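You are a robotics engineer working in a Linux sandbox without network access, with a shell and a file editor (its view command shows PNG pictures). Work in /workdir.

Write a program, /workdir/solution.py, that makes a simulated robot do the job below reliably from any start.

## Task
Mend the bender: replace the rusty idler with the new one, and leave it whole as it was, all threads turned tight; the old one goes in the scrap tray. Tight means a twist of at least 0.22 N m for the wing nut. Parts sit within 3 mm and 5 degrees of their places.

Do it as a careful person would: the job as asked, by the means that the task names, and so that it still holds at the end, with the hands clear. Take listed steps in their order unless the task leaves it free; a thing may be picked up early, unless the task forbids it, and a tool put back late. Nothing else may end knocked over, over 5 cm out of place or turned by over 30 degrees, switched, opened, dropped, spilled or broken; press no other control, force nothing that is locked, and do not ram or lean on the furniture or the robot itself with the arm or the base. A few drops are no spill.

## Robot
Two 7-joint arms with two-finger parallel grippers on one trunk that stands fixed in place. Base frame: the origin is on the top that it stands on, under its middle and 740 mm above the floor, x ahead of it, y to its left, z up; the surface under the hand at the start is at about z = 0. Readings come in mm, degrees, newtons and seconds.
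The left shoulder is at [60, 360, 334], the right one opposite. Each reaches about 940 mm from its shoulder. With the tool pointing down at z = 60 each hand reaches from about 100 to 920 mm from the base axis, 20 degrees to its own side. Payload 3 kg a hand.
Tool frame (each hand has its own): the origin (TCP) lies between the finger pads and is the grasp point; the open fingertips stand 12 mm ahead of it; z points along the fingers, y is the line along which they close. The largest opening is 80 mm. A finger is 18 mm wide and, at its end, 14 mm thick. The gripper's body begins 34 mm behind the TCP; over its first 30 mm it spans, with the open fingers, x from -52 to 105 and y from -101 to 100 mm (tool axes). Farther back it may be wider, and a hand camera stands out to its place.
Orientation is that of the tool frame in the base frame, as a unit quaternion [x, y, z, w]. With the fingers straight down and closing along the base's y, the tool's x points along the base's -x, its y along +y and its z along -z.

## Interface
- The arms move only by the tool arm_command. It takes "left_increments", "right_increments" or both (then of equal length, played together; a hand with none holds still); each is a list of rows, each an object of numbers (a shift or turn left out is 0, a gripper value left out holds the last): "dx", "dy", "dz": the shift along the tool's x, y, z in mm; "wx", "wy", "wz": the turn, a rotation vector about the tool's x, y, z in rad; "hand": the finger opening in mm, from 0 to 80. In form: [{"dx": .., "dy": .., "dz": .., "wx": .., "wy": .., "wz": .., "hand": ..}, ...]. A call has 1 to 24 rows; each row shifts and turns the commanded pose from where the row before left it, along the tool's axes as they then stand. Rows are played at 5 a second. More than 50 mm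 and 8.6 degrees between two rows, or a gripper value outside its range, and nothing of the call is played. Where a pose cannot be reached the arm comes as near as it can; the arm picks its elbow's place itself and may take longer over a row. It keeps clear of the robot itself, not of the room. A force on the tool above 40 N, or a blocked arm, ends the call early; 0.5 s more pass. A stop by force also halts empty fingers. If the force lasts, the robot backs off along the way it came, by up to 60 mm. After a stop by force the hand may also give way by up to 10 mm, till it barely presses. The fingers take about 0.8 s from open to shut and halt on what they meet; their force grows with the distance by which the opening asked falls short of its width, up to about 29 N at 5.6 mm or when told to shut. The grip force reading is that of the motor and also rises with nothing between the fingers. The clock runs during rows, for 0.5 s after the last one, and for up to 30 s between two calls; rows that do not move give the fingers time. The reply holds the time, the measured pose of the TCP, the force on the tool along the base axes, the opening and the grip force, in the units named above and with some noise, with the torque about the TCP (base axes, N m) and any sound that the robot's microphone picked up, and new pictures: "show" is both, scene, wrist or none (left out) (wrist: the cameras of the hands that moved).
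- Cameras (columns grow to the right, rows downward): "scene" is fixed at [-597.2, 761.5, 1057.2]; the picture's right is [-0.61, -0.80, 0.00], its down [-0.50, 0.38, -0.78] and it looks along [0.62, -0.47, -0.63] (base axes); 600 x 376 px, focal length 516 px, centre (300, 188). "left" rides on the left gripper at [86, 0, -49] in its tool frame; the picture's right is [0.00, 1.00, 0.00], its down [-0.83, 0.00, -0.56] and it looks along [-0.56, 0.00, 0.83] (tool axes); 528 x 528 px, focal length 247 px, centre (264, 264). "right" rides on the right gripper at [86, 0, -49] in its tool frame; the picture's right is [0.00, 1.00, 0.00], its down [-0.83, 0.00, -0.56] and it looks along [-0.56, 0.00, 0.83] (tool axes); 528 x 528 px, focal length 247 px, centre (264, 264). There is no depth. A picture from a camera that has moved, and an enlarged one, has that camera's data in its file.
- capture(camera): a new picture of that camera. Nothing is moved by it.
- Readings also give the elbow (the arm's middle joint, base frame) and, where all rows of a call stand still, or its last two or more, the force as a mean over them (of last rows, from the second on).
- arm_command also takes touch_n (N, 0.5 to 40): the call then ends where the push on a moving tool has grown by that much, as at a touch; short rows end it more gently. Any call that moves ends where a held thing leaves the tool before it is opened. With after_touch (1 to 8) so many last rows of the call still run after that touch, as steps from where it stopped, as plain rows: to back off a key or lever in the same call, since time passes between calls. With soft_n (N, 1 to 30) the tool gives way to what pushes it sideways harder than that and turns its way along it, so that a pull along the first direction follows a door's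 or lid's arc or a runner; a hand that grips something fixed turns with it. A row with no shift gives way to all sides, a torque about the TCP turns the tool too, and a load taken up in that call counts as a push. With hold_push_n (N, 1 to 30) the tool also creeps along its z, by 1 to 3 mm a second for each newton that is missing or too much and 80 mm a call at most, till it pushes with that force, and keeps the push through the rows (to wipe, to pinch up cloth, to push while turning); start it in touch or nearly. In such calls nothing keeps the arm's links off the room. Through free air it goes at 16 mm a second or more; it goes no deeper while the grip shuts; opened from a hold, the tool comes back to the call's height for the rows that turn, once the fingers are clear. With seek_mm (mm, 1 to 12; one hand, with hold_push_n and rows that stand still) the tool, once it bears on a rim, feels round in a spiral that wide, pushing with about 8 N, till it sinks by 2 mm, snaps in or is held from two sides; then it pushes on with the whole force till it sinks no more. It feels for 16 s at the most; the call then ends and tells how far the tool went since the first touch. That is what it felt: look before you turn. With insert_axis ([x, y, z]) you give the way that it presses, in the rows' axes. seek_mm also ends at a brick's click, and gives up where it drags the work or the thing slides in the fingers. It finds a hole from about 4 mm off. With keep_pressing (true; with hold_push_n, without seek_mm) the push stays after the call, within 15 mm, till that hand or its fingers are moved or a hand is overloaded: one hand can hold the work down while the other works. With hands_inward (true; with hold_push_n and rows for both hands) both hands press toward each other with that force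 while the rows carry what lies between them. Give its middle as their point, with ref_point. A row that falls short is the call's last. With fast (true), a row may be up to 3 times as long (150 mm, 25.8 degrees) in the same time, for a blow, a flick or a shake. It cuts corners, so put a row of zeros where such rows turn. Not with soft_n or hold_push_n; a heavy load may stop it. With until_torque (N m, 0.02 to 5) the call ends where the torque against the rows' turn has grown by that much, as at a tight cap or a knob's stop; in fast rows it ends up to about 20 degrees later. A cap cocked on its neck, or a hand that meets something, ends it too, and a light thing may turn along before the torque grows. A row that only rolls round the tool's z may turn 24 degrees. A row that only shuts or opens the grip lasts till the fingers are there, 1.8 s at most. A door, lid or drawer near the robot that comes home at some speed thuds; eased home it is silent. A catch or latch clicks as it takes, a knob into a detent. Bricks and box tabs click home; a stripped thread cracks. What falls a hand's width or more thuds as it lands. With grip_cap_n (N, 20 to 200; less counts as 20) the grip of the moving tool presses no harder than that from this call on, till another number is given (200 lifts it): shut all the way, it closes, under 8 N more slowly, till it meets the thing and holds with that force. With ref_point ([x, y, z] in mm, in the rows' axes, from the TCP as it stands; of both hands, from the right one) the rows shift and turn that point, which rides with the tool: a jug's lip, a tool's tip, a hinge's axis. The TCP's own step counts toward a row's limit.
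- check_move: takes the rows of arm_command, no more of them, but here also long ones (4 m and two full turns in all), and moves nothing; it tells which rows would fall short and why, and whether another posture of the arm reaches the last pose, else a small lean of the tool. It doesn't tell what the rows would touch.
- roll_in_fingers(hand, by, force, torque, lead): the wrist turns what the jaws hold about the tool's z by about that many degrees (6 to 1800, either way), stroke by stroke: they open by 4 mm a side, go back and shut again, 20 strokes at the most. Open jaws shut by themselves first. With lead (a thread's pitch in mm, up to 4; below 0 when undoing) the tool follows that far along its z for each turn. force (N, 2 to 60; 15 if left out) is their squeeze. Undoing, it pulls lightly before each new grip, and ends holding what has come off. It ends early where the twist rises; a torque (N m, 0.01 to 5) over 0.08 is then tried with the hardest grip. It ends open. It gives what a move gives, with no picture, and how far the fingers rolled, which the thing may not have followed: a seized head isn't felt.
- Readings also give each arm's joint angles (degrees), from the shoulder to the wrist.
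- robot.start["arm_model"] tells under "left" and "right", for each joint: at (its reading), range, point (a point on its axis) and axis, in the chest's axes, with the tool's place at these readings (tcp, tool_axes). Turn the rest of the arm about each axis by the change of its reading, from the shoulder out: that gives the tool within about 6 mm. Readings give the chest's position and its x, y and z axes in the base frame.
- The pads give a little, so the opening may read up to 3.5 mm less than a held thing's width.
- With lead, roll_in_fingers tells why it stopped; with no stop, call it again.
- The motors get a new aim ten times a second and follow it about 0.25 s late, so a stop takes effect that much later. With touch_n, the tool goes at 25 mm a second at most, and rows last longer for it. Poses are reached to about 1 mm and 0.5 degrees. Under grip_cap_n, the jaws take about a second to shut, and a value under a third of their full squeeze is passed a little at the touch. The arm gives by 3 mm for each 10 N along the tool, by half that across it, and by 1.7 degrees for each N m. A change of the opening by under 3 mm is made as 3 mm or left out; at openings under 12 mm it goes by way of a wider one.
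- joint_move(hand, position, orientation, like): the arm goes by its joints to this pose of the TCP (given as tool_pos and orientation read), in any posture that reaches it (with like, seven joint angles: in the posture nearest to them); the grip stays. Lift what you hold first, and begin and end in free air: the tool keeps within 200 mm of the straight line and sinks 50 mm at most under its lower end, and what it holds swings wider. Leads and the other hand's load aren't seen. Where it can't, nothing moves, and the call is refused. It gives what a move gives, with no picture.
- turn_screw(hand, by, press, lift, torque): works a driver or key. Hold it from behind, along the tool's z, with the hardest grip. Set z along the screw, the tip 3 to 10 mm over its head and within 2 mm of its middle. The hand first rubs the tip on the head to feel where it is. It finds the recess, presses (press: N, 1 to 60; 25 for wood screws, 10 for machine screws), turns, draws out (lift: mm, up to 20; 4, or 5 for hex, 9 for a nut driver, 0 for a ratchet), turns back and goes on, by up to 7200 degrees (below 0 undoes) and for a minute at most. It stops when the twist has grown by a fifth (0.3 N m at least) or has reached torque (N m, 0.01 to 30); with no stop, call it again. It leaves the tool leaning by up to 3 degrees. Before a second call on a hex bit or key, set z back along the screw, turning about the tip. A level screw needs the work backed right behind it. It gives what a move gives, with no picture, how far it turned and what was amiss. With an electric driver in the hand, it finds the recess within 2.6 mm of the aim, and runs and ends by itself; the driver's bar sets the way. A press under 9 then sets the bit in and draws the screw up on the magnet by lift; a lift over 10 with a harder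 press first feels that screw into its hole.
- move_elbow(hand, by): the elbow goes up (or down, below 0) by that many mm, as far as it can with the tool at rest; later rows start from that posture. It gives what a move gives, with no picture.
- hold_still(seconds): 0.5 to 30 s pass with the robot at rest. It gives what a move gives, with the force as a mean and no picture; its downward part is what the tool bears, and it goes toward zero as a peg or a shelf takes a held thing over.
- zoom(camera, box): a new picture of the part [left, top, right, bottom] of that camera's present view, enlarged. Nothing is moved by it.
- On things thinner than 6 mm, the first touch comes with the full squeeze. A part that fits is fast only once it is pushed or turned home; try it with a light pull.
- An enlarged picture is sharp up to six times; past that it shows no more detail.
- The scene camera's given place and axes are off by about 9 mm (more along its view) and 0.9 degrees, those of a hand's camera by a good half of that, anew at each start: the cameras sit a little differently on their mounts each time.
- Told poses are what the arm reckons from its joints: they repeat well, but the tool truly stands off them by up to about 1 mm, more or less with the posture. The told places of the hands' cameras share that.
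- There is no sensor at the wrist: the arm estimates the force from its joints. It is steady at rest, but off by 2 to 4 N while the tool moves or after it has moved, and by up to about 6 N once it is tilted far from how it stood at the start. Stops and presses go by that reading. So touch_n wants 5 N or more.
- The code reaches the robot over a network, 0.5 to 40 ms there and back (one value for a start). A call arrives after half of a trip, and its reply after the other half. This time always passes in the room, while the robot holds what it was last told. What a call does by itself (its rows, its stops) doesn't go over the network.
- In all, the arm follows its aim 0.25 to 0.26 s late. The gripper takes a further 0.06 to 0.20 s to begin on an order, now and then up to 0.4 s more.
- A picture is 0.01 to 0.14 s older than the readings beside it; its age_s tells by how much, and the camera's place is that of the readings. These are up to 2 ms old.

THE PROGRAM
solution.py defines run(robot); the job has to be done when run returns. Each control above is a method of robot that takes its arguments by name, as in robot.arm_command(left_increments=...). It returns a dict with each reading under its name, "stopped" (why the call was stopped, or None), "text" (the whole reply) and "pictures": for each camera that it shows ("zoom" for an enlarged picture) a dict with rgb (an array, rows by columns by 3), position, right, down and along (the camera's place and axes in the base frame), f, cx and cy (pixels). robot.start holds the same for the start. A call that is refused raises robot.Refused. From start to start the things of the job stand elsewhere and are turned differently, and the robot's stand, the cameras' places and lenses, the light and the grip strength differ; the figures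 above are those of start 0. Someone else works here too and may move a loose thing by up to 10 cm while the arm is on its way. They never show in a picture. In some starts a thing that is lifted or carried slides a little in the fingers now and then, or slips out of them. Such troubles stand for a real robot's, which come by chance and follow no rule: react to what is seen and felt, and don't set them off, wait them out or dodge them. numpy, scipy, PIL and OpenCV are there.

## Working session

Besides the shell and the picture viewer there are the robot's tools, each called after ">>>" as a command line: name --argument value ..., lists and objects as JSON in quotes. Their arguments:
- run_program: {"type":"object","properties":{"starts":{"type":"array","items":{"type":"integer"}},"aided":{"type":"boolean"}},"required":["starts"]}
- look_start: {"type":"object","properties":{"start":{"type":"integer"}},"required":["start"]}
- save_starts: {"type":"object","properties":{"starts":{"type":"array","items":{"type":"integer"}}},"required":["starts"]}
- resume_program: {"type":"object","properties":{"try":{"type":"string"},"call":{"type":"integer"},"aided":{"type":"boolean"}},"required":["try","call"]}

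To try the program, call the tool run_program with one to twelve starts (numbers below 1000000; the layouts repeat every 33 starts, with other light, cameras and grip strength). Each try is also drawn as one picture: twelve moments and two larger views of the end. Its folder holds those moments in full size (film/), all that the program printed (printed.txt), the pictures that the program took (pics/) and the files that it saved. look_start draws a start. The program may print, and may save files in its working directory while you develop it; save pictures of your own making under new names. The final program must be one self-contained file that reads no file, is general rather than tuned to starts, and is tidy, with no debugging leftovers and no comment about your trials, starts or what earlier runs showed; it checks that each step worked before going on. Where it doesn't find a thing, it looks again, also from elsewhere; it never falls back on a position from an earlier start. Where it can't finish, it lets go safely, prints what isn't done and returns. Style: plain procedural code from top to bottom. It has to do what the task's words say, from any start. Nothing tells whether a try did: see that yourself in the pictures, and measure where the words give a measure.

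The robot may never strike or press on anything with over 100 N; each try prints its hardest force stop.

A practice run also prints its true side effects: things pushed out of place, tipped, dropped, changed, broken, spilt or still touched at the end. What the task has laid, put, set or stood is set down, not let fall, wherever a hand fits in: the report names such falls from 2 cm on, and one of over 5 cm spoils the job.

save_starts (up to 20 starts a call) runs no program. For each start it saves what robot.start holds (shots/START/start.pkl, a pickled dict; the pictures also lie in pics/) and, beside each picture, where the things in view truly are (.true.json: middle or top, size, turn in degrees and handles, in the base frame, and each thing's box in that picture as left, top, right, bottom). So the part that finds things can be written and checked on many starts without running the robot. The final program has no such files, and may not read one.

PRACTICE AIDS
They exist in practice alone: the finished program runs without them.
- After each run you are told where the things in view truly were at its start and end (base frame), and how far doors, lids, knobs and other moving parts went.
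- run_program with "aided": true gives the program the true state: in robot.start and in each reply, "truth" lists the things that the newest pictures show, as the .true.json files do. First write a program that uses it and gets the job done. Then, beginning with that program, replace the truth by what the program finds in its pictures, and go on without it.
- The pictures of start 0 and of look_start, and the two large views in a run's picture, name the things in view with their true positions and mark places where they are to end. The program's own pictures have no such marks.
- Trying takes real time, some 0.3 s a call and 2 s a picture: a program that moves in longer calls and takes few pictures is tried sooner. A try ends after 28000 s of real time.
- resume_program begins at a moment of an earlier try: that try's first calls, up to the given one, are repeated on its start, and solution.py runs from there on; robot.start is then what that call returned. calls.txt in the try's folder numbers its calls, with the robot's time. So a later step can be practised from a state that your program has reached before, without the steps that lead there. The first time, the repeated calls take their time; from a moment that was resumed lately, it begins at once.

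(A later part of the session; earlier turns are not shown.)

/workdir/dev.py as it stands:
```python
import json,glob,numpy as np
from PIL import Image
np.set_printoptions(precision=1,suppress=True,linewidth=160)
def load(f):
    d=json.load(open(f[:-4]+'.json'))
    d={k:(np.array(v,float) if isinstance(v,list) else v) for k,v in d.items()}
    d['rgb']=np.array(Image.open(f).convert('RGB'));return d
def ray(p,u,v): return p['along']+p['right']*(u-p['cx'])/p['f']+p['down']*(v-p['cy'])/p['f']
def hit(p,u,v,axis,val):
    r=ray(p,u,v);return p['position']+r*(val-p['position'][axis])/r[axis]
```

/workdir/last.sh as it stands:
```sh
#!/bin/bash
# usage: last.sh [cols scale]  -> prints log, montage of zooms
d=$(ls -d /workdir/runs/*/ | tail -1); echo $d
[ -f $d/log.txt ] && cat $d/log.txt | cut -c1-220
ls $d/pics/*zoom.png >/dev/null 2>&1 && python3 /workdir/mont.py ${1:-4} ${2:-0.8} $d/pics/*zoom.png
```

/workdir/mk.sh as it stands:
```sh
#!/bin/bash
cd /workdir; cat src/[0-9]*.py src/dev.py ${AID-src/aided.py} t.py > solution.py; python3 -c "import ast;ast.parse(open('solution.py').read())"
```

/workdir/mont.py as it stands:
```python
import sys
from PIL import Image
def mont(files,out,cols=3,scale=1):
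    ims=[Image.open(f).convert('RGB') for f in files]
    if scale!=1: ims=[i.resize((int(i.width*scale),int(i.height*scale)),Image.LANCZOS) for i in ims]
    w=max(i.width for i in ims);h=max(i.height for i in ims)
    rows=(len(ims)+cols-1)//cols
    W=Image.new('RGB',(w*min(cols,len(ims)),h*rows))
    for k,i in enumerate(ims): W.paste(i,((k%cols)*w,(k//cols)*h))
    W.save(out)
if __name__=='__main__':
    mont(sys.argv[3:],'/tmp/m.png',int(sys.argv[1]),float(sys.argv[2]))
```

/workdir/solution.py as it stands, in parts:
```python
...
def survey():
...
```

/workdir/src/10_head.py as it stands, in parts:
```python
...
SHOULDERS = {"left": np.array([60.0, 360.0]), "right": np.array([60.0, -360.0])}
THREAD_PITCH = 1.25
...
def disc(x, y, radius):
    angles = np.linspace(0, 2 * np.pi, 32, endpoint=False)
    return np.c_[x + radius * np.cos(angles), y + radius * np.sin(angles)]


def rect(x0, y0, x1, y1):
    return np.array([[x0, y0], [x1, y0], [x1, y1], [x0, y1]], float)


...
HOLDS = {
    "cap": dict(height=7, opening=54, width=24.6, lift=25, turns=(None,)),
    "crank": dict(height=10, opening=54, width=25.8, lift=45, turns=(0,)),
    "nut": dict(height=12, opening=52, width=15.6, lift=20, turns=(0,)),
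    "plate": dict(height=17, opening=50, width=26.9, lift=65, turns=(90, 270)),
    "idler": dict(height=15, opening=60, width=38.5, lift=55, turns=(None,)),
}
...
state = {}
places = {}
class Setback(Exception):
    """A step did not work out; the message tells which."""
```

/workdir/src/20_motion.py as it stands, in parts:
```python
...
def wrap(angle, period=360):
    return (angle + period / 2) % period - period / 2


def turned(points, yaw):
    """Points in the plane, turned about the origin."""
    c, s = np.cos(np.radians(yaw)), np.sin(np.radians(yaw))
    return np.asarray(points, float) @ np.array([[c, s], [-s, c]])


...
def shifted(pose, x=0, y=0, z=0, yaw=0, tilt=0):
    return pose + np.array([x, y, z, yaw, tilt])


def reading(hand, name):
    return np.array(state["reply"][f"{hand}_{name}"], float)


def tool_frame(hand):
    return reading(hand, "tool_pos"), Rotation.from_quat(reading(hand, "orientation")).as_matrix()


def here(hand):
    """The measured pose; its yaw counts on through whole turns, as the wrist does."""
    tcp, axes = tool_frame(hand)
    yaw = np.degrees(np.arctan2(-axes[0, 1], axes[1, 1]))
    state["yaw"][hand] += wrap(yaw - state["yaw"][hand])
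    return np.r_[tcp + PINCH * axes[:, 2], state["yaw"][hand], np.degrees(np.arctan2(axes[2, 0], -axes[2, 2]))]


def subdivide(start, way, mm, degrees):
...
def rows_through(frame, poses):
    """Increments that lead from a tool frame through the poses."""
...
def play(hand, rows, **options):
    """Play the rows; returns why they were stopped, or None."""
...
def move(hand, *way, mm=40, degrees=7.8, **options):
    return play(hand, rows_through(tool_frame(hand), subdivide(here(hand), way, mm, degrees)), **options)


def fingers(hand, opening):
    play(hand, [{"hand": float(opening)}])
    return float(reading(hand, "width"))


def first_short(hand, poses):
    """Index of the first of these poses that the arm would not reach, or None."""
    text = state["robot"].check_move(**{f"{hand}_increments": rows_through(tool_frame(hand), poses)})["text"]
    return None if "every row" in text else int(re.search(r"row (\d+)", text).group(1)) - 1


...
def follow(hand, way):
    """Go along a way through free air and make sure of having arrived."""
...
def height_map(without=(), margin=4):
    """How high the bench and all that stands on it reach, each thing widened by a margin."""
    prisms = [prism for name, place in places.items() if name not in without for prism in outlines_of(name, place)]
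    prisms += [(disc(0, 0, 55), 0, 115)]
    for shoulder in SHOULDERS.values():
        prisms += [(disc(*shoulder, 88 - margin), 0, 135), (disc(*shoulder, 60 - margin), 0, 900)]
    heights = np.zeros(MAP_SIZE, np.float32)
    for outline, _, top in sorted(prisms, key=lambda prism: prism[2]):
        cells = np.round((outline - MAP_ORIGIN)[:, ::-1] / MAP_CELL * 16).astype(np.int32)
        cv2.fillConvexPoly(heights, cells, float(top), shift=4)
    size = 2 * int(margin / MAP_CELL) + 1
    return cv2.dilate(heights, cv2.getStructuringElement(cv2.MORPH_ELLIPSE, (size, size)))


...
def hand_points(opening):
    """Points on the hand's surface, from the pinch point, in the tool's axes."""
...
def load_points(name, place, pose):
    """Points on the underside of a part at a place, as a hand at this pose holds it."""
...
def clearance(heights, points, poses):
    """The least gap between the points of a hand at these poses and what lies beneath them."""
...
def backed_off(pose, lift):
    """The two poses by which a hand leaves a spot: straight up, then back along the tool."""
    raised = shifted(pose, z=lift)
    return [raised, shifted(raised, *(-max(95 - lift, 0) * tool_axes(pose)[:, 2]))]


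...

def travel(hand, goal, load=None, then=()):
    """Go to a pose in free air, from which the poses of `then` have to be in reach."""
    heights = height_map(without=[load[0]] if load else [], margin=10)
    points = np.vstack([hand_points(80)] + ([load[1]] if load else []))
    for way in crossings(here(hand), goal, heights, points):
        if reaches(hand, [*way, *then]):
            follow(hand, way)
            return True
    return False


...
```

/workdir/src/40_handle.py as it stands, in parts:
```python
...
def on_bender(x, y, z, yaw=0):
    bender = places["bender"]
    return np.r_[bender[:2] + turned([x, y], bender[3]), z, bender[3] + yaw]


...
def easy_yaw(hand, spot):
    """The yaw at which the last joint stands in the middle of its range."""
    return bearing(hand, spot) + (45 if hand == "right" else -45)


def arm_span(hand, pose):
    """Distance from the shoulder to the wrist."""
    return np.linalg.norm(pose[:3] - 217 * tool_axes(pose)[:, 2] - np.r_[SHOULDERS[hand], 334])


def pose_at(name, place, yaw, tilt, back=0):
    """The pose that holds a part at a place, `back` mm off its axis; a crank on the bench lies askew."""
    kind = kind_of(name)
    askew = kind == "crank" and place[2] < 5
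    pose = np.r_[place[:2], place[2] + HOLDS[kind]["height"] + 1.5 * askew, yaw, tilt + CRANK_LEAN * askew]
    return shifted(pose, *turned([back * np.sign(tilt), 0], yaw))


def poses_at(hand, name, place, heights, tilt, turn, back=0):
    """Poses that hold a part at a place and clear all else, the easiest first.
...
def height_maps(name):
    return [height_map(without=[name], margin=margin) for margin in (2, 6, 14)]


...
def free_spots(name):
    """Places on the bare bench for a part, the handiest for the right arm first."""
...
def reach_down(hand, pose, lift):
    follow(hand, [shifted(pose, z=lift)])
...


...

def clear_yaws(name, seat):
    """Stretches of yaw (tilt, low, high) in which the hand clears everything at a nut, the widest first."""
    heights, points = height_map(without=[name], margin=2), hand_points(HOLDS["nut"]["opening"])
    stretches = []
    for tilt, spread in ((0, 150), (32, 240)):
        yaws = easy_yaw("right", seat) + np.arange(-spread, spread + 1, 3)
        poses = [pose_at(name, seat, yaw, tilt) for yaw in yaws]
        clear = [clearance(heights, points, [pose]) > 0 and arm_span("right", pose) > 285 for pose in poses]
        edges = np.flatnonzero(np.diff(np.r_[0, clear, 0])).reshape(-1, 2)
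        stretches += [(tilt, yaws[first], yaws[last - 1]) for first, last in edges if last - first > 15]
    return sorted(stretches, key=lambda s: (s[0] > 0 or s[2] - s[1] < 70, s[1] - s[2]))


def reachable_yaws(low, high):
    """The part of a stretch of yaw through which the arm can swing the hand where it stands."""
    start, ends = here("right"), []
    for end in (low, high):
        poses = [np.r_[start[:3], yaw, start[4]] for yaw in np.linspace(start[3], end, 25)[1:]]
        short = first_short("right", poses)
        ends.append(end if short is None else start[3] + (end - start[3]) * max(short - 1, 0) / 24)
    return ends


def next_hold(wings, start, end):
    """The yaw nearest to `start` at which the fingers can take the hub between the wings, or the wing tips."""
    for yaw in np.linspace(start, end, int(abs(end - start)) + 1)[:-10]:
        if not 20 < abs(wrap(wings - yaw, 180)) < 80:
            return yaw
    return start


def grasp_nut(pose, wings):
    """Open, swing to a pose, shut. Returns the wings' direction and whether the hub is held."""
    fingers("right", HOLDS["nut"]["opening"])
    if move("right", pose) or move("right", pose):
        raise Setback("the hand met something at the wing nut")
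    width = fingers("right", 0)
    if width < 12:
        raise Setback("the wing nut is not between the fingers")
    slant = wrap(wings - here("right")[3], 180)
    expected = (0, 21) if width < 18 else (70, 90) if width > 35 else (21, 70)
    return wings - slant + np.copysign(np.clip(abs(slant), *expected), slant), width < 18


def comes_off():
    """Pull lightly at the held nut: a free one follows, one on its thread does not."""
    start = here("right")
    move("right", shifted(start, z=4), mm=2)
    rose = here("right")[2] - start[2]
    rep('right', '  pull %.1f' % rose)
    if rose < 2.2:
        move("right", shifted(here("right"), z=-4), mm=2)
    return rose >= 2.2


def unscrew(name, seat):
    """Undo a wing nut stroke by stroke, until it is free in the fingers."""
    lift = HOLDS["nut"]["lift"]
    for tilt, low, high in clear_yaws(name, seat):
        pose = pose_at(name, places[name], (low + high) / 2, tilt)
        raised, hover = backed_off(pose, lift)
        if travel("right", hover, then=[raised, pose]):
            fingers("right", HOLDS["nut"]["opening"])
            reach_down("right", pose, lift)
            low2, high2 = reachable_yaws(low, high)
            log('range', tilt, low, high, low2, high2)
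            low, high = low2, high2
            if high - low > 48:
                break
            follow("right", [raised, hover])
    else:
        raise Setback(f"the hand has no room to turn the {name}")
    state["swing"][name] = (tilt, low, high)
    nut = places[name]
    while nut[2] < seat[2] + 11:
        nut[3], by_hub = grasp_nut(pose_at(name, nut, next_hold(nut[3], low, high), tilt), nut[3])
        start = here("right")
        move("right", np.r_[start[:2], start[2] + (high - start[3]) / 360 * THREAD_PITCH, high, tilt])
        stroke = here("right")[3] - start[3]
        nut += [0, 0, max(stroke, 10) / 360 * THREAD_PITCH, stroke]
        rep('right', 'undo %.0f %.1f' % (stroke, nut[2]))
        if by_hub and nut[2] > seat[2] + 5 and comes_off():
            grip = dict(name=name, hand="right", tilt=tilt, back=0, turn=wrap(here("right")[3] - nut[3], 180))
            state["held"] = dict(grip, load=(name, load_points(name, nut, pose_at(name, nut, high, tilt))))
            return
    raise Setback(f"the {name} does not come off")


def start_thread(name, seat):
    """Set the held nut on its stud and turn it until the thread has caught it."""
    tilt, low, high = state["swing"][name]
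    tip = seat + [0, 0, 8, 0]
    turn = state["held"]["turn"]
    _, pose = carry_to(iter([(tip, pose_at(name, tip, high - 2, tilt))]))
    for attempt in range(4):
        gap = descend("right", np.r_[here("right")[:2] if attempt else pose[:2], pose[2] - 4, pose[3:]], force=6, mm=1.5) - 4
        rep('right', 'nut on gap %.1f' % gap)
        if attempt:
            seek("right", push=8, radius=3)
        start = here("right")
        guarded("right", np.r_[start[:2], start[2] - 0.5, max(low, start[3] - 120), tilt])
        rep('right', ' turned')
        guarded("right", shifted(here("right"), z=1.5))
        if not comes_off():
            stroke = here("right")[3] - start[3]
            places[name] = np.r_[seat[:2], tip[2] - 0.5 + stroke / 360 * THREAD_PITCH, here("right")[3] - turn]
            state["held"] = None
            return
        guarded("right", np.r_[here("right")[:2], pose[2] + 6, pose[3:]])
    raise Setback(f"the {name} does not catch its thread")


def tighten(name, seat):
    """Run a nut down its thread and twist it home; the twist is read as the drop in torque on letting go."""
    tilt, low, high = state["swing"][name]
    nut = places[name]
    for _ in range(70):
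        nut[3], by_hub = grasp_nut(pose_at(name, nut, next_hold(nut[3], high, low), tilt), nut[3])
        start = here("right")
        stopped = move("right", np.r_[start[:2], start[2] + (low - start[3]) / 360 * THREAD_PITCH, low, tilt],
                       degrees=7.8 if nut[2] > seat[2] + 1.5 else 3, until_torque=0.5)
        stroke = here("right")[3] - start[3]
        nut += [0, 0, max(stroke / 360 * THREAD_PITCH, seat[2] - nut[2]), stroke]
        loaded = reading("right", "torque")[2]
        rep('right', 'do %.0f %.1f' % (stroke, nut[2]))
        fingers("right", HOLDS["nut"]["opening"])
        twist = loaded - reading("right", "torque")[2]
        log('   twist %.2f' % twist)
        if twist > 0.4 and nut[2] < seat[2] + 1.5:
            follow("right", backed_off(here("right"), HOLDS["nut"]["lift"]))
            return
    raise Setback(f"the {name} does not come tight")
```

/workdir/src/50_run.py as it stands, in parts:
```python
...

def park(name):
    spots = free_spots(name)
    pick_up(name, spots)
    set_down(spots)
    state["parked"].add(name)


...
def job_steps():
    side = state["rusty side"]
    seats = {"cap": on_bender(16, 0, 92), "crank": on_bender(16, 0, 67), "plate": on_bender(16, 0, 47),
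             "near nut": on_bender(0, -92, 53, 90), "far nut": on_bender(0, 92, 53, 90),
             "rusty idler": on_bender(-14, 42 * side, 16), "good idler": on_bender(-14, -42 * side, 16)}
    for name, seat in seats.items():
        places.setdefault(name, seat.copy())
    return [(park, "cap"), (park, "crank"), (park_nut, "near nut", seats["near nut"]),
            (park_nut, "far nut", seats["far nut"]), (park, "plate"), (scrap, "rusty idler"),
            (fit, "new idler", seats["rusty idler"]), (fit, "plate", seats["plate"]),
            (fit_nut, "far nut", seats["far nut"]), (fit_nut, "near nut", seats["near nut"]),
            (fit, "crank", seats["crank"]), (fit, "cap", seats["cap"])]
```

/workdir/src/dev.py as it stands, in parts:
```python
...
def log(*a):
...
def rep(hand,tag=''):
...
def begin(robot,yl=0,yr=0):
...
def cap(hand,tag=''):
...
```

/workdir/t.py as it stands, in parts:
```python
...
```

```bash
cd /workdir; ./last.sh | cut -c1-170 | grep -v '^undo\|^do \|twist' | head -90
```

```text
/workdir/runs/026_start0/
grip {'name': 'cap', 'hand': 'right', 'tilt': 0, 'back': 0, 'turn': None, 'pose': array([136. , 150. ,  99. , 126.5,   0. ])}
took cap 30 [136.1 149.9  98.3 126.8  -0.1] F 0.4 -2.8 2.8 Tz 0.04 w 24.4   
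 lifted 33 [136.2 149.4 123.9 126.9  -0.1] F -0.2 -1.4 0.9 Tz -0.08 w 24.4   
set cap gap -0.9 42 [255.3 -29.7   6.1 104.5  -0.1] F 1.4 -4.6 5.1 Tz 0.05 w 24.4   
== done park cap cpu 0.1 t 44.3
grip {'name': 'crank', 'hand': 'right', 'tilt': 0, 'back': 0, 'turn': 0, 'pose': array([136., 150.,  77.,   0.,   0.])}
took crank 54 [135.7 150.1  77.8  -0.3   0. ] F -0.9 -2.1 2.8 Tz 0.02 w 25.9   
 lifted 57 [135.5 149.6 123.3   0.   -0.1] F -1.0 -1.4 -0.8 Tz -0.15 w 25.9   
set crank gap 0.4 67 [360.1  45.8  11.9  45.    6.9] F 1.1 -4.0 3.2 Tz -0.08 w 25.9   
== done park crank cpu 0.2 t 70.3
range 0 153.8315213759545 258.8315213759545 153.8315213759545 258.8315213759545
  pull 0.0 223 [119.8  57.8  69.4 258.7   0.4] F 0.2 1.2 -10.5 Tz -0.09 w 15.8   
  pull 0.0 243 [119.7  57.9  71.1 258.9   0.2] F -0.3 1.1 -8.9 Tz 0.09 w 15.8   
  pull 0.1 263 [119.8  58.1  71.1 259.1   0.3] F 1.4 3.8 -10.2 Tz 0.06 w 15.8   
  pull 0.1 284 [120.1  58.8  72.5 259.1  -0.2] F -2.3 4.9 -10.9 Tz -0.12 w 15.8   
  pull 0.0 304 [119.8  57.9  72.2 258.7   0.4] F -0.2 2.7 -13.0 Tz 0.08 w 15.8   
  pull 3.5 323 [119.6  57.4  76.5 258.7   0.3] F -0.4 -2.1 -1.6 Tz -0.08 w 15.8   
 lifted 326 [119.2  57.9  96.7 258.7   0.3] F -0.6 -1.2 0.1 Tz -0.07 w 15.8   
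set near nut gap 0.0 337 [151.1 -14.8  12.  120.    0.1] F 1.5 -1.9 6.4 Tz 0.02 w 15.8   
== done park_nut near nut cpu 0.4 t 340.2
range 32 246.308254157713 339.308254157713 246.308254157713 339.308254157713
  pull 0.1 566 [120.  241.8  71.4 324.2  31.8] F 9.2 2.0 -8.6 Tz -0.12 w 15.9   
  pull 0.1 575 [120.6 241.7  70.2 324.6  31.5] F 3.7 5.4 -10.3 Tz -0.01 w 15.9   
  pull -0.0 594 [120.6 241.6  70.6 324.2  31.4] F 7.9 6.7 -5.8 Tz 0.03 w 15.9   
  pull -0.0 603 [120.5 241.5  71.2 324.7  31.1] F 5.6 2.7 -7.2 Tz 0.06 w 15.8   
  pull -0.0 622 [120.5 241.6  71.7 324.2  31.4] F 11.2 3.7 -7.7 Tz -0.01 w 15.9   
  pull 0.1 631 [120.2 241.8  72.  324.6  31.4] F 3.0 1.9 -8.2 Tz -0.05 w 15.8   
  pull 0.1 650 [120.4 241.5  72.1 324.5  31.6] F 3.9 2.9 -9.8 Tz -0.03 w 15.9   
  pull -0.0 659 [120.5 241.5  71.7 324.6  31.3] F 4.5 0.7 -7.5 Tz -0.06 w 15.9   
  pull 3.4 678 [115.4 240.7  77.2 324.6  32.2] F 1.0 -1.1 -0.8 Tz 0.1 w 15.9   
 lifted 681 [115.7 240.5  97.2 324.9  32.2] F 0.9 -1.8 -1.3 Tz -0.04 w 15.9   
set far nut gap 0.4 695 [315.3 -74.8  12.4  92.8  32.4] F -1.3 -1.7 4.7 Tz -0.01 w 15.9   
== done park_nut far nut cpu 0.6 t 696.8
grip {'name': 'plate', 'hand': 'right', 'tilt': 0, 'back': 0, 'turn': 90, 'pose': array([136., 150.,  64.,  90.,   0.])}
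took plate 706 [136.1 149.9  64.1  89.9   0.2] F -0.3 -2.6 2.2 Tz 0.1 w 26.7   
 lifted 710 [136.  149.2 128.3  89.9   0.2] F -0.1 -1.3 -6.2 Tz -0.1 w 26.7   
set plate gap 5.2 724 [ 391.1 -420.    22.2  180.     0.2] F -1.8 -2.2 -0.3 Tz 0.05 w 26.4   
== done park plate cpu 0.2 t 727.8
grip {'name': 'rusty idler', 'hand': 'right', 'tilt': 20, 'back': 0, 'turn': None, 'pose': array([106. , 108. ,  31. , 259.4,  20. ])}
SETBACK the right hand did not get through: stopped in row 1 (right hand): the arm was blocked (arm near the robot's body); the commanded pose is now the measured one
 739 [104.1  93.7 123.4 259.4  19.7] F -0.8 -2.1 1.4 Tz 0.09 w 60.4  STOP in row 1 (right hand): the arm was blocked (arm near the robot's body);  
grip {'name': 'rusty idler', 'hand': 'right', 'tilt': 20, 'back': 0, 'turn': None, 'pose': array([106. , 108. ,  31. , 259.4,  20. ])}
took rusty idler 750 [106.1 108.2  31.3 259.4  19.8] F 0.6 -2.6 3.1 Tz 0.21 w 39.9   
 lifted 754 [105.9 108.2  86.1 259.3  19.7] F -0.6 -1.0 -2.8 Tz 0.11 w 39.9   
set rusty idler gap 0.0 769 [ 160.5 -169.6   19.    47.1   20. ] F -1.8 -1.1 2.5 Tz -0.06 w 39.9   
== done scrap rusty idler cpu 0.4 t 771.4
grip {'name': 'new idler', 'hand': 'right', 'tilt': 0, 'back': 0, 'turn': None, 'pose': array([232. ,  94. ,  15. , 134.3,   0. ])}
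look new idler [ 232.   94.    0. -100.] [ 232.   94.    0. -100.] tilt 0 [0. 0. 0. 0.]
took new idler 781 [231.9  93.7  14.8 133.8   0.1] F -0.6 -1.0 2.9 Tz 0.12 w 39.8   
 lifted 785 [231.8  93.5  69.1 133.8  -0. ] F -0.5 -0.4 -2.8 Tz -0.03 w 39.8   
SETBACK no way leads to a place for the new idler
 786 [231.8  93.  109.9 134.    0.1] F -1.2 -0.8 -2.0 Tz 0.09 w 39.8   
```

```bash
cd /workdir
tail -12 runs/026_start0/calls.txt | tr '\n' ';'; python3 - <<'EOF'
from PIL import Image
import glob
a=[sorted(glob.glob('/workdir/runs/025_start24/pics/*_right.png'))[i] for i in (1,3,4,5)]
print(a)
boxes=[(280,0,400,120),(170,0,350,180),(348,140,528,320),(170,330,350,510)]
W=Image.new('RGB',(1600,400))
for k,(f,b) in enumerate(zip(a,boxes)): W.paste(Image.open(f).crop(b).resize((400,400),Image.LANCZOS).point(lambda v:int(255*(v/255)**0.6)),(400*k,0))
W.save('/tmp/m.png')
EOF
```

```text
526 781.3 s arm_command;527 783.2 s arm_command;528 785.0 s arm_command;529 785.9 s arm_command;530 785.9 s check_move;531 785.9 s check_move;532 786.0 s check_move;533 786.0 s check_move;534 786.0 s check_move;535 786.0 s check_move;536 786.0 s check_move;537 786.0 s check_move;['/workdir/runs/025_start24/pics/010_right.png', '/workdir/runs/025_start24/pics/017_right.png', '/workdir/runs/025_start24/pics/019_right.png', '/workdir/runs/025_start24/pics/022_right.png']
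```

View /tmp/m.png

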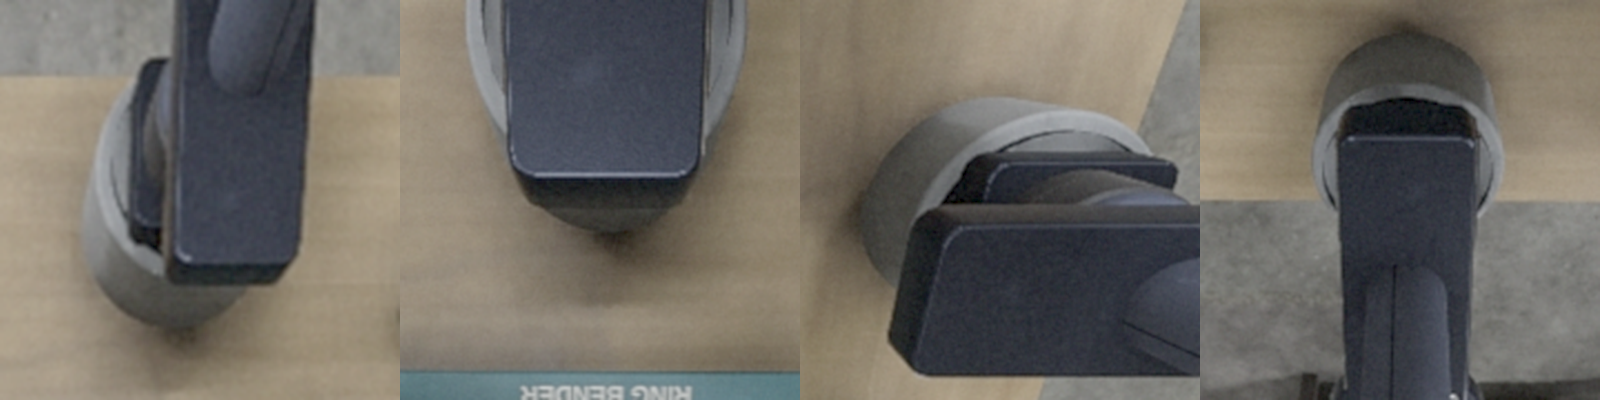

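```bash
cd /workdir; python3 - <<'EOF'
from dev import *
d='runs/025_start24/pics/'
A,B,C=[load(d+f) for f in ('017_right.png','022_right.png','019_right.png')]
def tri(obs):
    M=np.zeros((3,3));b=np.zeros(3)
    for p,u,v in obs:
        r=ray(p,u,v);r/=np.linalg.norm(r);Q=np.eye(3)-np.outer(r,r);M+=Q;b+=Q@p['position']
    return np.linalg.solve(M,b)
print(tri([(A,221.8,77.4),(B,293.8,393),(C,413,242.6)]),tri([(A,305,77.4),(B,233,393),(C,404,307)]))
print('foot',hit(B,170+205*.45,330+35*.45,2,0),hit(A,170+210*.45,232*.45,2,0),'pole',hit(B,170+205*.45,330+268*.45,2,160))
EOF
cat > t.py <<'EOF'
def run(robot):
    begin(robot,0,134);h='right';state['q']=1
    C=np.array([120,150.])
    for yaw in (90,100,110,120,130,60,70,80,270):
        p=np.r_[106,108,31,yaw,0]
        t=robot.check_move(right_increments=rows_through(tool_frame(h),subdivide(here(h),[shifted(here(h),z=50),shifted(p,z=140),shifted(p,z=95),shifted(p,z=55),p],400,50)))['text']
        log(yaw,t[:230])
    # guard map: body end pointing at the mast, lowest z that passes
    for ang in (0,30,60):
      for yawoff in (90,180,0):
        out=[]
        for z in (30,65,100,140,180):
            u=turned([1,0],ang)
            way=[shifted(here(h),z=100),np.r_[u*260,210,ang+yawoff,0],np.r_[u*220,z,ang+yawoff,0]]
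            pre=subdivide(here(h),way,400,50)
            rs=np.arange(200,60,-8)[:24-len(pre)]
            k=first_short(h,pre+[np.r_[u*r,z,ang+yawoff,0] for r in rs])
            out.append(None if k is None else int(rs[k-len(pre)]) if k>=len(pre) else -1)
        log(ang,yawoff,out)
EOF
./mk.sh
```

```text
[ 80.1 -24.7 121. ] [ 76.3  22.6 117.8]
foot [40.7  2.8  0. ] [52.9 -1.4  0. ] pole [ 68.9   1.3 160. ]
```

>>> resume_program --try "020_start0" --call 97

```text
start 0: the program ran to its end; ended at 48 s after 54 calls; force stops 0; side effects: none; picture: runs/027_start0/film.png
truly, at the start (base frame, mm): idler middle [106.0, 192.0, 31.0], turned -90.0 degrees; idler middle [232.0, 94.0, 15.0], turned -100.0 degrees; top plate middle [122.0, 150.0, 57.0], turned -90.0 degrees; crank middle [175.0, 150.0, 100.0], turned 0.0 degrees; wing nut middle [120.0, 242.0, 65.0], turned -90.0 degrees; wing nut middle [120.0, 58.0, 65.0], turned -90.0 degrees; shaft cap middle [137.0, 150.0, 102.0], turned -90.0 degrees; rusty idler middle [106.0, 108.0, 31.0], turned -90.0 degrees; scrap tray top [160.0, -170.0, 4.0], turned -90.0 degrees; rolled hoop middle [460.0, -310.0, 10.0], turned -90.0 degrees; rolled hoop middle [440.0, -150.0, 10.0], turned -90.0 degrees; leaflet middle [429.0, 367.0, 133.0], turned -84.0 degrees; scrap tray middle [160.0, -170.0, 15.0], turned -90.0 degrees
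truly, at the end (base frame, mm): idler middle [106.0, 192.0, 31.0], turned -90.0 degrees; idler middle [232.0, 94.0, 15.0], turned -100.0 degrees; drive roller middle [136.0, 150.0, 59.0], turned -91.0 degrees; top plate middle [122.0, 150.0, 57.0], turned -90.0 degrees; crank middle [290.0, -72.0, 30.0], turned -3.0 degrees; wing nut middle [120.0, 242.0, 65.0], turned -90.0 degrees; wing nut middle [120.0, 58.0, 65.0], turned -90.0 degrees; shaft cap middle [321.0, -21.0, 10.0], turned -90.0 degrees; rusty idler middle [106.0, 108.0, 31.0], turned -90.0 degrees; scrap tray top [160.0, -170.0, 4.0], turned -90.0 degrees; leaflet middle [429.0, 367.0, 133.0], turned -84.0 degrees; scrap tray middle [160.0, -170.0, 15.0], turned -90.0 degrees; rolled hoop middle [440.0, -150.0, 10.0], turned -90.0 degrees
```

```bash
cd /workdir; ./last.sh
```

```text
/workdir/runs/027_start0/
90 every row is in reach
100 every row is in reach
110 every row is in reach
120 every row is in reach
130 every row is in reach
60 every row is in reach
70 every row is in reach
80 every row is in reach
270 every row is in reach
0 90 [128, 112, 104, 96, 88]
0 180 [80, 64, None, None, None]
0 0 [128, 112, 104, 96, 88]
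30 90 [128, 112, 104, 96, 88]
30 180 [80, 64, None, None, None]
30 0 [128, 112, 104, 112, 96]
60 90 [128, 112, 112, 104, 96]
60 180 [-1, -1, -1, -1, -1]
60 0 [-1, -1, -1, -1, -1]
```

```bash
cd /workdir; grep -A14 '^range 32' runs/026_start0/log.txt | cut -c1-150; grep -B12 -A1 'pull 3.4' runs/026_start0/log.txt | cut -c1-150 | grep undo; sed -n '/^range 0/,+8p' runs/026_start0/log.txt | cut -c1-150
```

```text
range 32 246.308254157713 339.308254157713 246.308254157713 339.308254157713
undo 63 53.2 357 [120.1 241.9  66.6 324.4  31.7] F 2.1 1.8 1.1 Tz 0.04 w 15.8   
undo 63 53.4 365 [119.9 241.9  64.9 324.2  32. ] F 0.3 -0.4 1.9 Tz 0.07 w 15.9  STOP in row 9 (right hand): the held thing left the tool; the commande
undo 27 53.5 371 [119.9 242.2  65.6 324.5  31.7] F 3.7 -3.5 0.3 Tz -0.04 w 15.9   
undo 40 53.7 378 [120.5 241.5  65.2 324.1  31.5] F 7.4 2.3 1.8 Tz 0.05 w 15.9   
undo 65 53.9 387 [120.8 241.3  66.2 324.   31.6] F 9.2 2.8 0.3 Tz -0.07 w 38.5   
undo 64 54.1 395 [120.3 241.6  66.5 324.3  31.8] F 10.2 1.6 -0.6 Tz -0.04 w 15.9   
undo 41 54.3 402 [120.1 242.   65.8 324.6  31.4] F 3.7 2.0 0.1 Tz -0.06 w 15.9   
undo 65 54.5 411 [120.8 241.5  66.1 324.1  31.8] F 7.3 1.2 0.0 Tz 0.08 w 38.4   
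undo 65 54.7 420 [120.7 241.5  67.6 324.1  31.6] F 8.1 0.8 0.1 Tz -0.09 w 15.9   
undo 41 54.9 427 [120.8 241.4  66.7 324.5  31.5] F 4.8 0.7 2.5 Tz 0.15 w 15.8   
undo 64 55.1 436 [120.5 241.7  67.9 324.3  31.4] F 6.9 0.1 0.3 Tz 0.0 w 38.4   
undo 64 55.3 444 [120.4 241.6  67.4 324.1  31.7] F 9.6 -0.4 -0.2 Tz -0.12 w 15.9   
undo 41 55.4 451 [119.8 241.9  67.8 324.5  31.4] F 6.0 0.9 0.8 Tz -0.01 w 15.8   
undo 64 55.7 460 [120.3 241.9  68.1 324.6  31.9] F 8.6 0.6 0.9 Tz -0.13 w 38.4   
undo 64 59.2 613 [120.6 241.5  70.7 324.1  31.8] F 9.5 -2.8 2.3 Tz -0.06 w 38.4   
undo 64 59.4 621 [120.4 241.6  71.7 324.3  31.5] F 10.3 1.1 0.0 Tz -0.01 w 15.9   
undo 40 59.6 630 [120.2 241.8  71.9 324.6  31.5] F 1.8 -0.1 -0.2 Tz -0.07 w 15.8   
undo 64 59.8 640 [120.2 241.9  72.1 324.3  32.1] F 2.8 2.6 0.9 Tz -0.02 w 38.2   
undo 65 60.0 649 [120.4 241.4  72.1 324.5  31.9] F 6.0 1.2 -0.1 Tz 0.01 w 15.9   
undo 40 60.1 658 [120.5 241.6  71.7 324.5  31.3] F 4.2 -1.9 1.4 Tz -0.06 w 15.9   
undo 64 60.4 669 [120.3 241.9  73.5 324.2  31.5] F 6.7 -1.6 -0.2 Tz -0.11 w 38.4   
undo 65 60.6 677 [120.3 241.3  73.8 324.5  32. ] F 6.7 0.5 -0.5 Tz 0.05 w 15.9   
range 0 153.8315213759545 258.8315213759545 153.8315213759545 258.8315213759545
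undo 88 53.3 87 [119.8  57.7  65.6 258.9  -0.1] F 1.0 -1.4 1.7 Tz -0.07 w 38.2   
undo 99 53.7 96 [119.8  57.7  65.7 258.6  -0.1] F 0.1 -0.5 1.8 Tz 0.06 w 15.8   
undo 80 53.9 105 [119.9  58.2  66.  258.7   0.2] F 0.7 -2.1 2.5 Tz -0.01 w 38.4   
undo 101 54.3 114 [119.9  58.   66.4 259.   -0.1] F 0.5 -2.3 2.8 Tz -0.05 w 15.8   
undo 79 54.6 124 [119.6  57.9  66.8 258.6   0.2] F -0.7 -1.7 0.6 Tz -0.01 w 38.2   
undo 100 54.9 133 [119.6  58.   66.9 259.3  -0. ] F 1.4 -0.6 1.5 Tz -0.08 w 15.8   
undo 80 55.2 141 [119.7  57.8  67.6 259.   -0.1] F 2.4 -1.7 1.1 Tz -0.08 w 38.4   
undo 101 55.5 151 [120.   58.4  68.4 259.4   0. ] F 1.5 -2.2 3.4 Tz -0.06 w 15.8   
```

```bash
cd /workdir; cat > t.py <<'EOF'
def run(robot):
    begin(robot,0,180);h='right';state['q']=1
    N=np.array([120,242,65,292,32.])
    fingers(h,52)
    follow(h,[np.r_[170,150,200,292,32]]+backed_off(N,20)[::-1]+[N]);rep(h)
    for end in (246,339):
        poses=[np.r_[N[:3],y,32] for y in np.linspace(292,end,25)[1:]]
        log(robot.check_move(right_increments=rows_through(tool_frame(h),poses))['text'])
    for end,kw in ((262,dict(degrees=7.8)),(321,dict(degrees=7.8)),(262,dict(degrees=20,fast=True)),(321,dict(degrees=20,fast=True)),(262,dict(degrees=12,fast=True)),(339,dict(degrees=7.8)),(246,dict(degrees=7.8))):
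        move(h,np.r_[N[:3],end,32],**kw);rep(h);
        if end in(339,246): log([l for l in state['reply']['text'].split('\n') if 'stop' in l or 'short' in l])
    follow(h,[N]+backed_off(N,20)+[np.r_[170,150,200,292,32],np.r_[170,150,200,-68,32]])
    N[3]=-68
    follow(h,backed_off(N,20)[::-1]+[N]);rep(h)
    for end,kw in ((-98,dict(degrees=7.8)),(-39,dict(degrees=7.8)),(-98,dict(degrees=20,fast=True)),(-39,dict(degrees=20,fast=True)),(-98,dict(degrees=12,fast=True)),(-39,dict(degrees=7.8))):
        move(h,np.r_[N[:3],end,32],**kw);rep(h);
EOF
./mk.sh
```

```text
(no output)
```

>>> resume_program --try "020_start0" --call 97

```text
start 0: the program crashed; ended at 76 s after 14 calls; force stops 0; side effects: none; picture: runs/028_start0/film.png
truly, at the start (base frame, mm): idler middle [106.0, 192.0, 31.0], turned -90.0 degrees; idler middle [232.0, 94.0, 15.0], turned -100.0 degrees; top plate middle [122.0, 150.0, 57.0], turned -90.0 degrees; crank middle [175.0, 150.0, 100.0], turned 0.0 degrees; wing nut middle [120.0, 242.0, 65.0], turned -90.0 degrees; wing nut middle [120.0, 58.0, 65.0], turned -90.0 degrees; shaft cap middle [137.0, 150.0, 102.0], turned -90.0 degrees; rusty idler middle [106.0, 108.0, 31.0], turned -90.0 degrees; scrap tray top [160.0, -170.0, 4.0], turned -90.0 degrees; rolled hoop middle [460.0, -310.0, 10.0], turned -90.0 degrees; rolled hoop middle [440.0, -150.0, 10.0], turned -90.0 degrees; leaflet middle [429.0, 367.0, 133.0], turned -84.0 degrees; scrap tray middle [160.0, -170.0, 15.0], turned -90.0 degrees
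truly, at the end (base frame, mm): idler middle [106.0, 192.0, 31.0], turned -90.0 degrees; idler middle [232.0, 94.0, 15.0], turned -100.0 degrees; drive roller middle [136.0, 150.0, 59.0], turned -91.0 degrees; top plate middle [122.0, 150.0, 57.0], turned -90.0 degrees; crank middle [290.0, -72.0, 30.0], turned -3.0 degrees; wing nut middle [120.0, 242.0, 65.0], turned -90.0 degrees; wing nut middle [120.0, 58.0, 65.0], turned -90.0 degrees; shaft cap middle [321.0, -21.0, 10.0], turned -90.0 degrees; rusty idler middle [106.0, 108.0, 31.0], turned -90.0 degrees; scrap tray top [160.0, -170.0, 4.0], turned -90.0 degrees; leaflet middle [429.0, 367.0, 133.0], turned -84.0 degrees; scrap tray middle [160.0, -170.0, 15.0], turned -90.0 degrees
Traceback (most recent call last):
  File "solution.py", line 813, in run
    follow(h,[N]+backed_off(N,20)+[np.r_[170,150,200,292,32],np.r_[170,150,200,-68,32]])
    ~~~~~~^^^^^^^^^^^^^^^^^^^^^^^^^^^^^^^^^^^^^^^^^^^^^^^^^^^^^^^^^^^^^^^^^^^^^^^^^^^^^^
  File "solution.py", line 169, in follow
    raise Setback(f"the {hand} hand did not get through: {stopped or 'out of reach'}")
<run_path>.Setback: the right hand did not get through: out of reach
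```

```bash
cd /workdir; cat $(ls -d runs/*/|tail -1)log.txt | cut -c1-600
```

```text
 54 [119.  242.5  65.5 292.1  32.3] F -0.1 -2.3 1.0 Tz 0.15 w 52.4 [46, 40, 27, 127, -43, -9, -183]  
every row is in reach
every row is in reach
 55 [120.5 242.6  65.5 261.8  32. ] F -0.8 -2.5 3.2 Tz 0.06 w 52.4 [91, 34, -8, 132, -10, -18, -166]  
 58 [118.6 241.5  64.6 321.   31.9] F 0.3 -1.9 0.9 Tz -0.03 w 52.4 [11, 74, 65, 118, -70, 31, -209]  
 60 [120.6 242.4  65.2 261.6  32.1] F 0.9 -2.7 1.4 Tz 0.09 w 52.4 [16, 64, 64, 122, -118, 39, -106]  
 62 [120.5 241.9  65.2 321.5  32.2] F 0.3 -1.5 1.3 Tz 0.11 w 52.4 [8, 80, 68, 118, -75, 37, -208]  
 64 [120.8 242.4  64.7 261.7  32.2] F 1.9 -3.1 2.5 Tz 0.13 w 52.4 [14, 68, 66, 123, -119, 42, -107]  
 66 [118.9 241.5  65.2 324.3  31.7] F 1.3 -1.2 0.7 Tz 0.06 w 52.4 [3, 99, 78, 116, -88, 55, -209]  
['right hand out of reach, approached as far as the arm can: row 9 (row 9: joint 2, 7 at its end (1 is at the shoulder); short by 2.0 mm and 7.0 degrees)']
 68 [118.9 241.   65.3 259.9  32.1] F 0.5 -0.2 3.1 Tz 0.09 w 52.4 [5, 95, 77, 126, -130, 65, -120]  
["right hand out of reach, approached as far as the arm can: row 10 (row 10: the arm would meet the robot's body; short by 1.0 mm and 7.0 degrees)"]
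```

```bash
cd /workdir
python3 - <<'EOF'
p='/workdir/src/10_head.py';s=open(p).read()
s=s.replace("width=24.6","width=24.4").replace("width=25.8","width=25.9").replace("width=15.6","width=15.8").replace("width=26.9","width=26.7").replace("width=38.5","width=39.8")
open(p,'w').write(s)
p='/workdir/src/20_motion.py';s=open(p).read()
s=s.replace('''    prisms += [(disc(0, 0, 55), 0, 115)]
    for shoulder in SHOULDERS.values():
        prisms += [(disc(*shoulder, 88 - margin), 0, 135), (disc(*shoulder, 60 - margin), 0, 900)]
''','''    prisms += [(disc(0, 0, 50), 0, 70), (rect(-150, -24, 77, 24), 0, 118), (rect(-250, -20, 20, 20), 0, 900)]
    for x, y in SHOULDERS.values():
        prisms += [(rect(x - 155, y - 96, x + 10, y + 96), 0, 20), (disc(x, y, 98 - margin), 0, 138),
                   (disc(x, y, 62 - margin), 0, 900)]
''')
s=s.replace('''    return None if "every row" in text else''','''    if "every row" not in text: log('      chk', poses[-1], text[:150])
    return None if "every row" in text else''')
s=s.replace('''    """Go to a pose in free air, from which the poses of `then` have to be in reach."""
''','''    """Go to a pose in free air, from which the poses of `then` have to be in reach."""
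    raise_elbow(hand)
''')
s=s.replace('''def travel(''','''def raise_elbow(hand):
    """Bring an elbow that has swung out to the side back over the arm."""
    tcp, axes = tool_frame(hand)
    wrist = (tcp - 210 * axes[:, 2])[:2] - SHOULDERS[hand]
    elbow = reading(hand, "elbow")[:2] - SHOULDERS[hand]
    if abs(wrist[0] * elbow[1] - wrist[1] * elbow[0]) > 90 * np.linalg.norm(wrist):
        rep(hand, 'elbow before %s' % reading(hand, 'elbow'))
        state["reply"] = state["robot"].move_elbow(hand=hand, by=150)
        rep(hand, 'elbow after %s' % reading(hand, 'elbow'))


def travel(''')
open(p,'w').write(s)
p='/workdir/src/40_handle.py';s=open(p).read()
a=s.index('def clear_yaws');b=s.index('def next_hold')
s=s[:a]+'''def clear_yaws(name, seat):
    """Stretches of yaw (tilt, low, high) in which the hand clears everything at a nut, the best first.

    A tilted hand may have its camera turned away from the shoulder; the wrist manages that best wound clockwise.
    """
    heights, points = height_map(without=[name], margin=2), hand_points(HOLDS["nut"]["opening"])
    stretches = []
    for tilt, least, most in ((0, -140, 140), (32, -250, 110)):
        yaws = easy_yaw("right", seat) + np.arange(least, most + 1, 2)
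        poses = [pose_at(name, seat, yaw, tilt) for yaw in yaws]
        clear = [clearance(heights, points, [pose]) > 0 and arm_span("right", pose) > 285 for pose in poses]
        edges = np.flatnonzero(np.diff(np.r_[0, clear, 0])).reshape(-1, 2)
        found = [(tilt, yaws[first], yaws[last - 1]) for first, last in edges if last - first > 25]
        stretches += sorted(found, key=lambda stretch: stretch[1] - stretch[2])
    return stretches


def stroke_to(name, yaw, **options):
    """Turn the held nut to a yaw of the hand, following its thread; a yaw that proves out of reach is given up."""
    start, nut, swing = here("right"), places[name], state["swing"][name]
    rise = (yaw - start[3]) / 360 * THREAD_PITCH
    stopped = move("right", np.r_[start[:2], start[2] + rise, yaw, swing[0]], **options)
    reached = here("right")[3]
    nut += [0, 0, (reached - start[3]) / 360 * THREAD_PITCH, reached - start[3]]
    if not stopped and abs(reached - yaw) > 3 and swing[2] - swing[1] > 56:
        swing[2 if rise > 0 else 1] -= np.sign(rise) * min(abs(reached - yaw), swing[2] - swing[1] - 54)
    rep('right', 'stroke %.0f %.1f' % (reached - start[3], nut[2]))
    return stopped


'''+s[b:]
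a=s.index('def grasp_nut');b=s.index('def comes_off')
s=s[:a]+'''def grasp_nut(name, start, end):
    """Swing the open hand back for a stroke from yaw `start` to `end`, and shut it. True if it has the hub.

    The width tells how the wings stand: pads that shut beside the hub push them to within 21 degrees.
    """
    nut, tilt = places[name], state["swing"][name][0]
    pose = pose_at(name, nut, next_hold(nut[3], start, end), tilt)
    rows = rows_through(tool_frame("right"), subdivide(here("right"), [pose], 40, 12 if tilt else 20))
    if play("right", rows + [{}, {"hand": 0}], fast=True):
        raise Setback(f"the hand met something at the {name}")
    width = reading("right", "width")
    if width < 12:
        raise Setback(f"the {name} is not between the fingers")
    slant = wrap(nut[3] - here("right")[3], 180)
    expected = (0, 21) if width < 18 else (70, 90) if width > 35 else (21, 70)
    nut[3] += np.copysign(np.clip(abs(slant), *expected), slant) - slant
    rep('right', '  grasp %.0f' % slant)
    return width < 18


'''+s[b:]
a=s.index('def unscrew');b=s.index('def start_thread')
s=s[:a]+'''def unscrew(name, seat):
    """Undo a wing nut stroke by stroke, until it is free in the fingers."""
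    hold, nut = HOLDS["nut"], places[name]
    for tilt, low, high in clear_yaws(name, seat):
        pose = pose_at(name, nut, (low + high) / 2, tilt)
        raised, hover = backed_off(pose, hold["lift"])
        if travel("right", hover, then=[raised, pose]):
            break
    else:
        raise Setback(f"the hand has no room to turn the {name}")
    swing = state["swing"][name] = [tilt, low, high]
    log('range', swing)
    fingers("right", hold["opening"])
    reach_down("right", pose, hold["lift"])
    for _ in range(80):
        by_hub = grasp_nut(name, swing[1], swing[2])
        stroke_to(name, swing[2], degrees=7.8 if tilt else 15, fast=not tilt)
        if by_hub and nut[2] > seat[2] + 6 and comes_off():
            grip = dict(name=name, hand="right", tilt=tilt, back=0, turn=wrap(here("right")[3] - nut[3], 180))
            state["held"] = dict(grip, load=(name, load_points(name, nut, pose_at(name, nut, swing[2], tilt))))
            return
        fingers("right", hold["opening"])
        if nut[2] > seat[2] + 11:
            break
    raise Setback(f"the {name} does not come off")


'''+s[b:]
a=s.index('def tighten')
s=s[:a]+'''def tighten(name, seat):
    """Run a nut down its thread and twist it home; the twist is read as the drop in torque on letting go."""
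    swing, nut = state["swing"][name], places[name]
    fingers("right", HOLDS["nut"]["opening"])
    for _ in range(80):
        grasp_nut(name, swing[2], swing[1])
        if nut[2] > seat[2] + 1.6:
            stroke_to(name, swing[1], degrees=7.8 if swing[0] else 15, fast=not swing[0])
        else:
            stroke_to(name, swing[1], degrees=4, until_torque=0.5)
        nut[2] = max(nut[2], seat[2])
        loaded = reading("right", "torque")[2]
        fingers("right", HOLDS["nut"]["opening"])
        twist = loaded - reading("right", "torque")[2]
        log('   twist %.2f' % twist)
        if twist > 0.4 and nut[2] < seat[2] + 1.6:
            follow("right", backed_off(here("right"), HOLDS["nut"]["lift"]))
            return
    raise Setback(f"the {name} does not come tight")


'''
open(p,'w').write(s)
p='/workdir/src/50_run.py';s=open(p).read()
s=s.replace('''def park(name):
''','''def park(name):
    places.pop(f"room for the {name}", None)
''').replace('''        places.setdefault(name, seat.copy())
''','''        places.setdefault(name, seat.copy())
    if places["plate"][2] > 5 and not state["parked"]:
        places["room for the plate"] = free_spots("plate")[0]
''')
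open(p,'w').write(s)
EOF
cat >> src/dev.py <<'EOF'
class Counted:
    def __init__(s,r,n=0): s.r=r;s.n=n;s.start=r.start;s.Refused=r.Refused
    def __getattr__(s,k):
        f=getattr(s.r,k)
        def g(**kw):
            s.n+=1;return f(**kw)
        return g
def dump(i):
    import pickle
    d=dict(i=i,call=state['robot'].n,places=places,state={k:v for k,v in state.items() if k not in('robot',)})
    d['state']['reply']={k:v for k,v in state['reply'].items() if k not in('pictures','truth')}
    d['model']={k:state['robot'].start[k] for k in('arm_model','chest position')}
    pickle.dump(d,open('state_%02d.pkl'%i,'wb'))
def restore(robot,blob):
    import pickle,base64,zlib
    d=pickle.loads(zlib.decompress(base64.b64decode(blob)))
    state.update(d['state']);places.update(d['places']);state['robot']=Counted(robot,d['call'])
    robot.start.update(d['model'])
    return d['i']
EOF
cat > t_aid.py <<'EOF'
import time as _t
def run(robot):
    if BLOB: first=restore(robot,BLOB)
    else:
        first=0;begin(Counted(robot));state.update(held=None,swing={},parked=set(),q=1)
        survey()
    for i,(step,*args) in enumerate(job_steps()):
        if i<first: continue
        if i>=LAST: break
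        dump(i);t0=_t.process_time()
        for k in range(3):
            try:
                step(*args);break
            except Setback as e:
                log('SETBACK',e);rep('right');print(step.__name__,args[0],str(e)[:100])
                if state['held'] or k==2: return
                fingers('right',60);move('right',shifted(here('right'),z=60))
        log('== done',i,step.__name__,args[0],'cpu %.1f'%(_t.process_time()-t0),'t',state['reply']['time'])
    dump(i+1 if i<LAST else i);print('all done')
EOF
cat > res.sh <<'EOF'
#!/bin/bash
# usage: res.sh harness [run step] [last]   -> builds solution.py, prints call to resume at
cd /workdir; python3 - "$@" <<'PY'
import sys,pickle,base64,zlib
h=sys.argv[1];blob=None;last=int(sys.argv[4]) if len(sys.argv)>4 else 99
if len(sys.argv)>3 and sys.argv[2]!='-':
    b=open('runs/%s/state_%02d.pkl'%(sys.argv[2],int(sys.argv[3])),'rb').read();print('resume',sys.argv[2],'call',pickle.loads(b)['call']);blob=base64.b64encode(zlib.compress(b)).decode()
open('t.py','w').write('BLOB=%r\nLAST=%d\n'%(blob,last)+open(h).read())
PY
./mk.sh
EOF
chmod +x res.sh; ./res.sh t_aid.py
cat > off.py <<'EOF'
# offline planner check
import numpy as np
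exec(open('/workdir/solution.py').read())
for C in ((120,150),(170,100),(170,0)):
    places.clear();places['bender']=np.r_[C,0,0.];places['plate']=on_bender(16,0,47)
    for n,y in(('near nut',-92),('far nut',92)): print(C,n,[(t,round(a),round(b)) for t,a,b in clear_yaws(n,on_bender(0,y,53,90))])
    del places['plate'];places['good idler']=on_bender(-14,42,16)
    for t in (0,20,-20,32): print('  idler',t,[round(p[3]) for p in poses_at('right','rusty idler',on_bender(-14,-42,16),height_maps('rusty idler'),t,None)])
EOF
python3 off.py
```

```text
(120, 150) near nut [(0, 167, 243), (32, 21, 109)]
(120, 150) far nut [(32, -107, -21)]
  idler 0 [99, 89, 259, 229, 239, 249, 269, 279]
  idler 20 [269, 279]
  idler -20 [89, 99]
  idler 32 []
(170, 100) near nut [(0, 124, 246), (0, -22, 66), (32, -72, -4), (32, 22, 80)]
(170, 100) far nut [(0, 52, 196), (32, -126, -22)]
  idler 0 [262, 232, 242, 252, 222]
  idler 20 []
  idler -20 []
  idler 32 []
(170, 0) near nut [(0, -27, 253), (32, 21, 77)]
(170, 0) far nut [(0, -19, 261), (32, 3, 149), (32, -77, -21)]
  idler 0 []
  idler 20 []
  idler -20 []
  idler 32 []
```

```bash
cd /workdir; cat > t.py <<'EOF'
def run(robot):
    begin(robot,0,180);h='right';state['q']=1
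    fingers(h,0)
    follow(h,[np.r_[130,60,200,180,0],np.r_[66,5,160,180,0]]);rep(h)
    move(h,np.r_[66,5,105,180,0],mm=3,touch_n=6);rep(h);log(state['reply']['text'][-300:])
    cap(h)
    follow(h,[np.r_[66,5,170,180,0],np.r_[170,150,200,180,0]]);fingers(h,52)
    N=np.array([120,242,65,-64,32.])
    follow(h,[np.r_[170,150,200,-64,32]]+backed_off(N,20)[::-1]+[N]);rep(h)
    for end,kw in ((-34,dict(degrees=7.8)),(-96,dict(degrees=12,fast=True)),(-32,dict(degrees=7.8)),(-96,dict(degrees=12,fast=True)),(-28,dict(degrees=7.8)),(-98,dict(degrees=7.8)),(-24,dict(degrees=7.8)),(-104,dict(degrees=7.8)),(-32,dict(degrees=12,fast=True))):
        move(h,np.r_[N[:3],end,32],**kw);rep(h,str(end));log([l[60:] for l in state['reply']['text'].split('\n') if 'short' in l],reading(h,'elbow'))
EOF
./mk.sh
```

```text
(no output)
```

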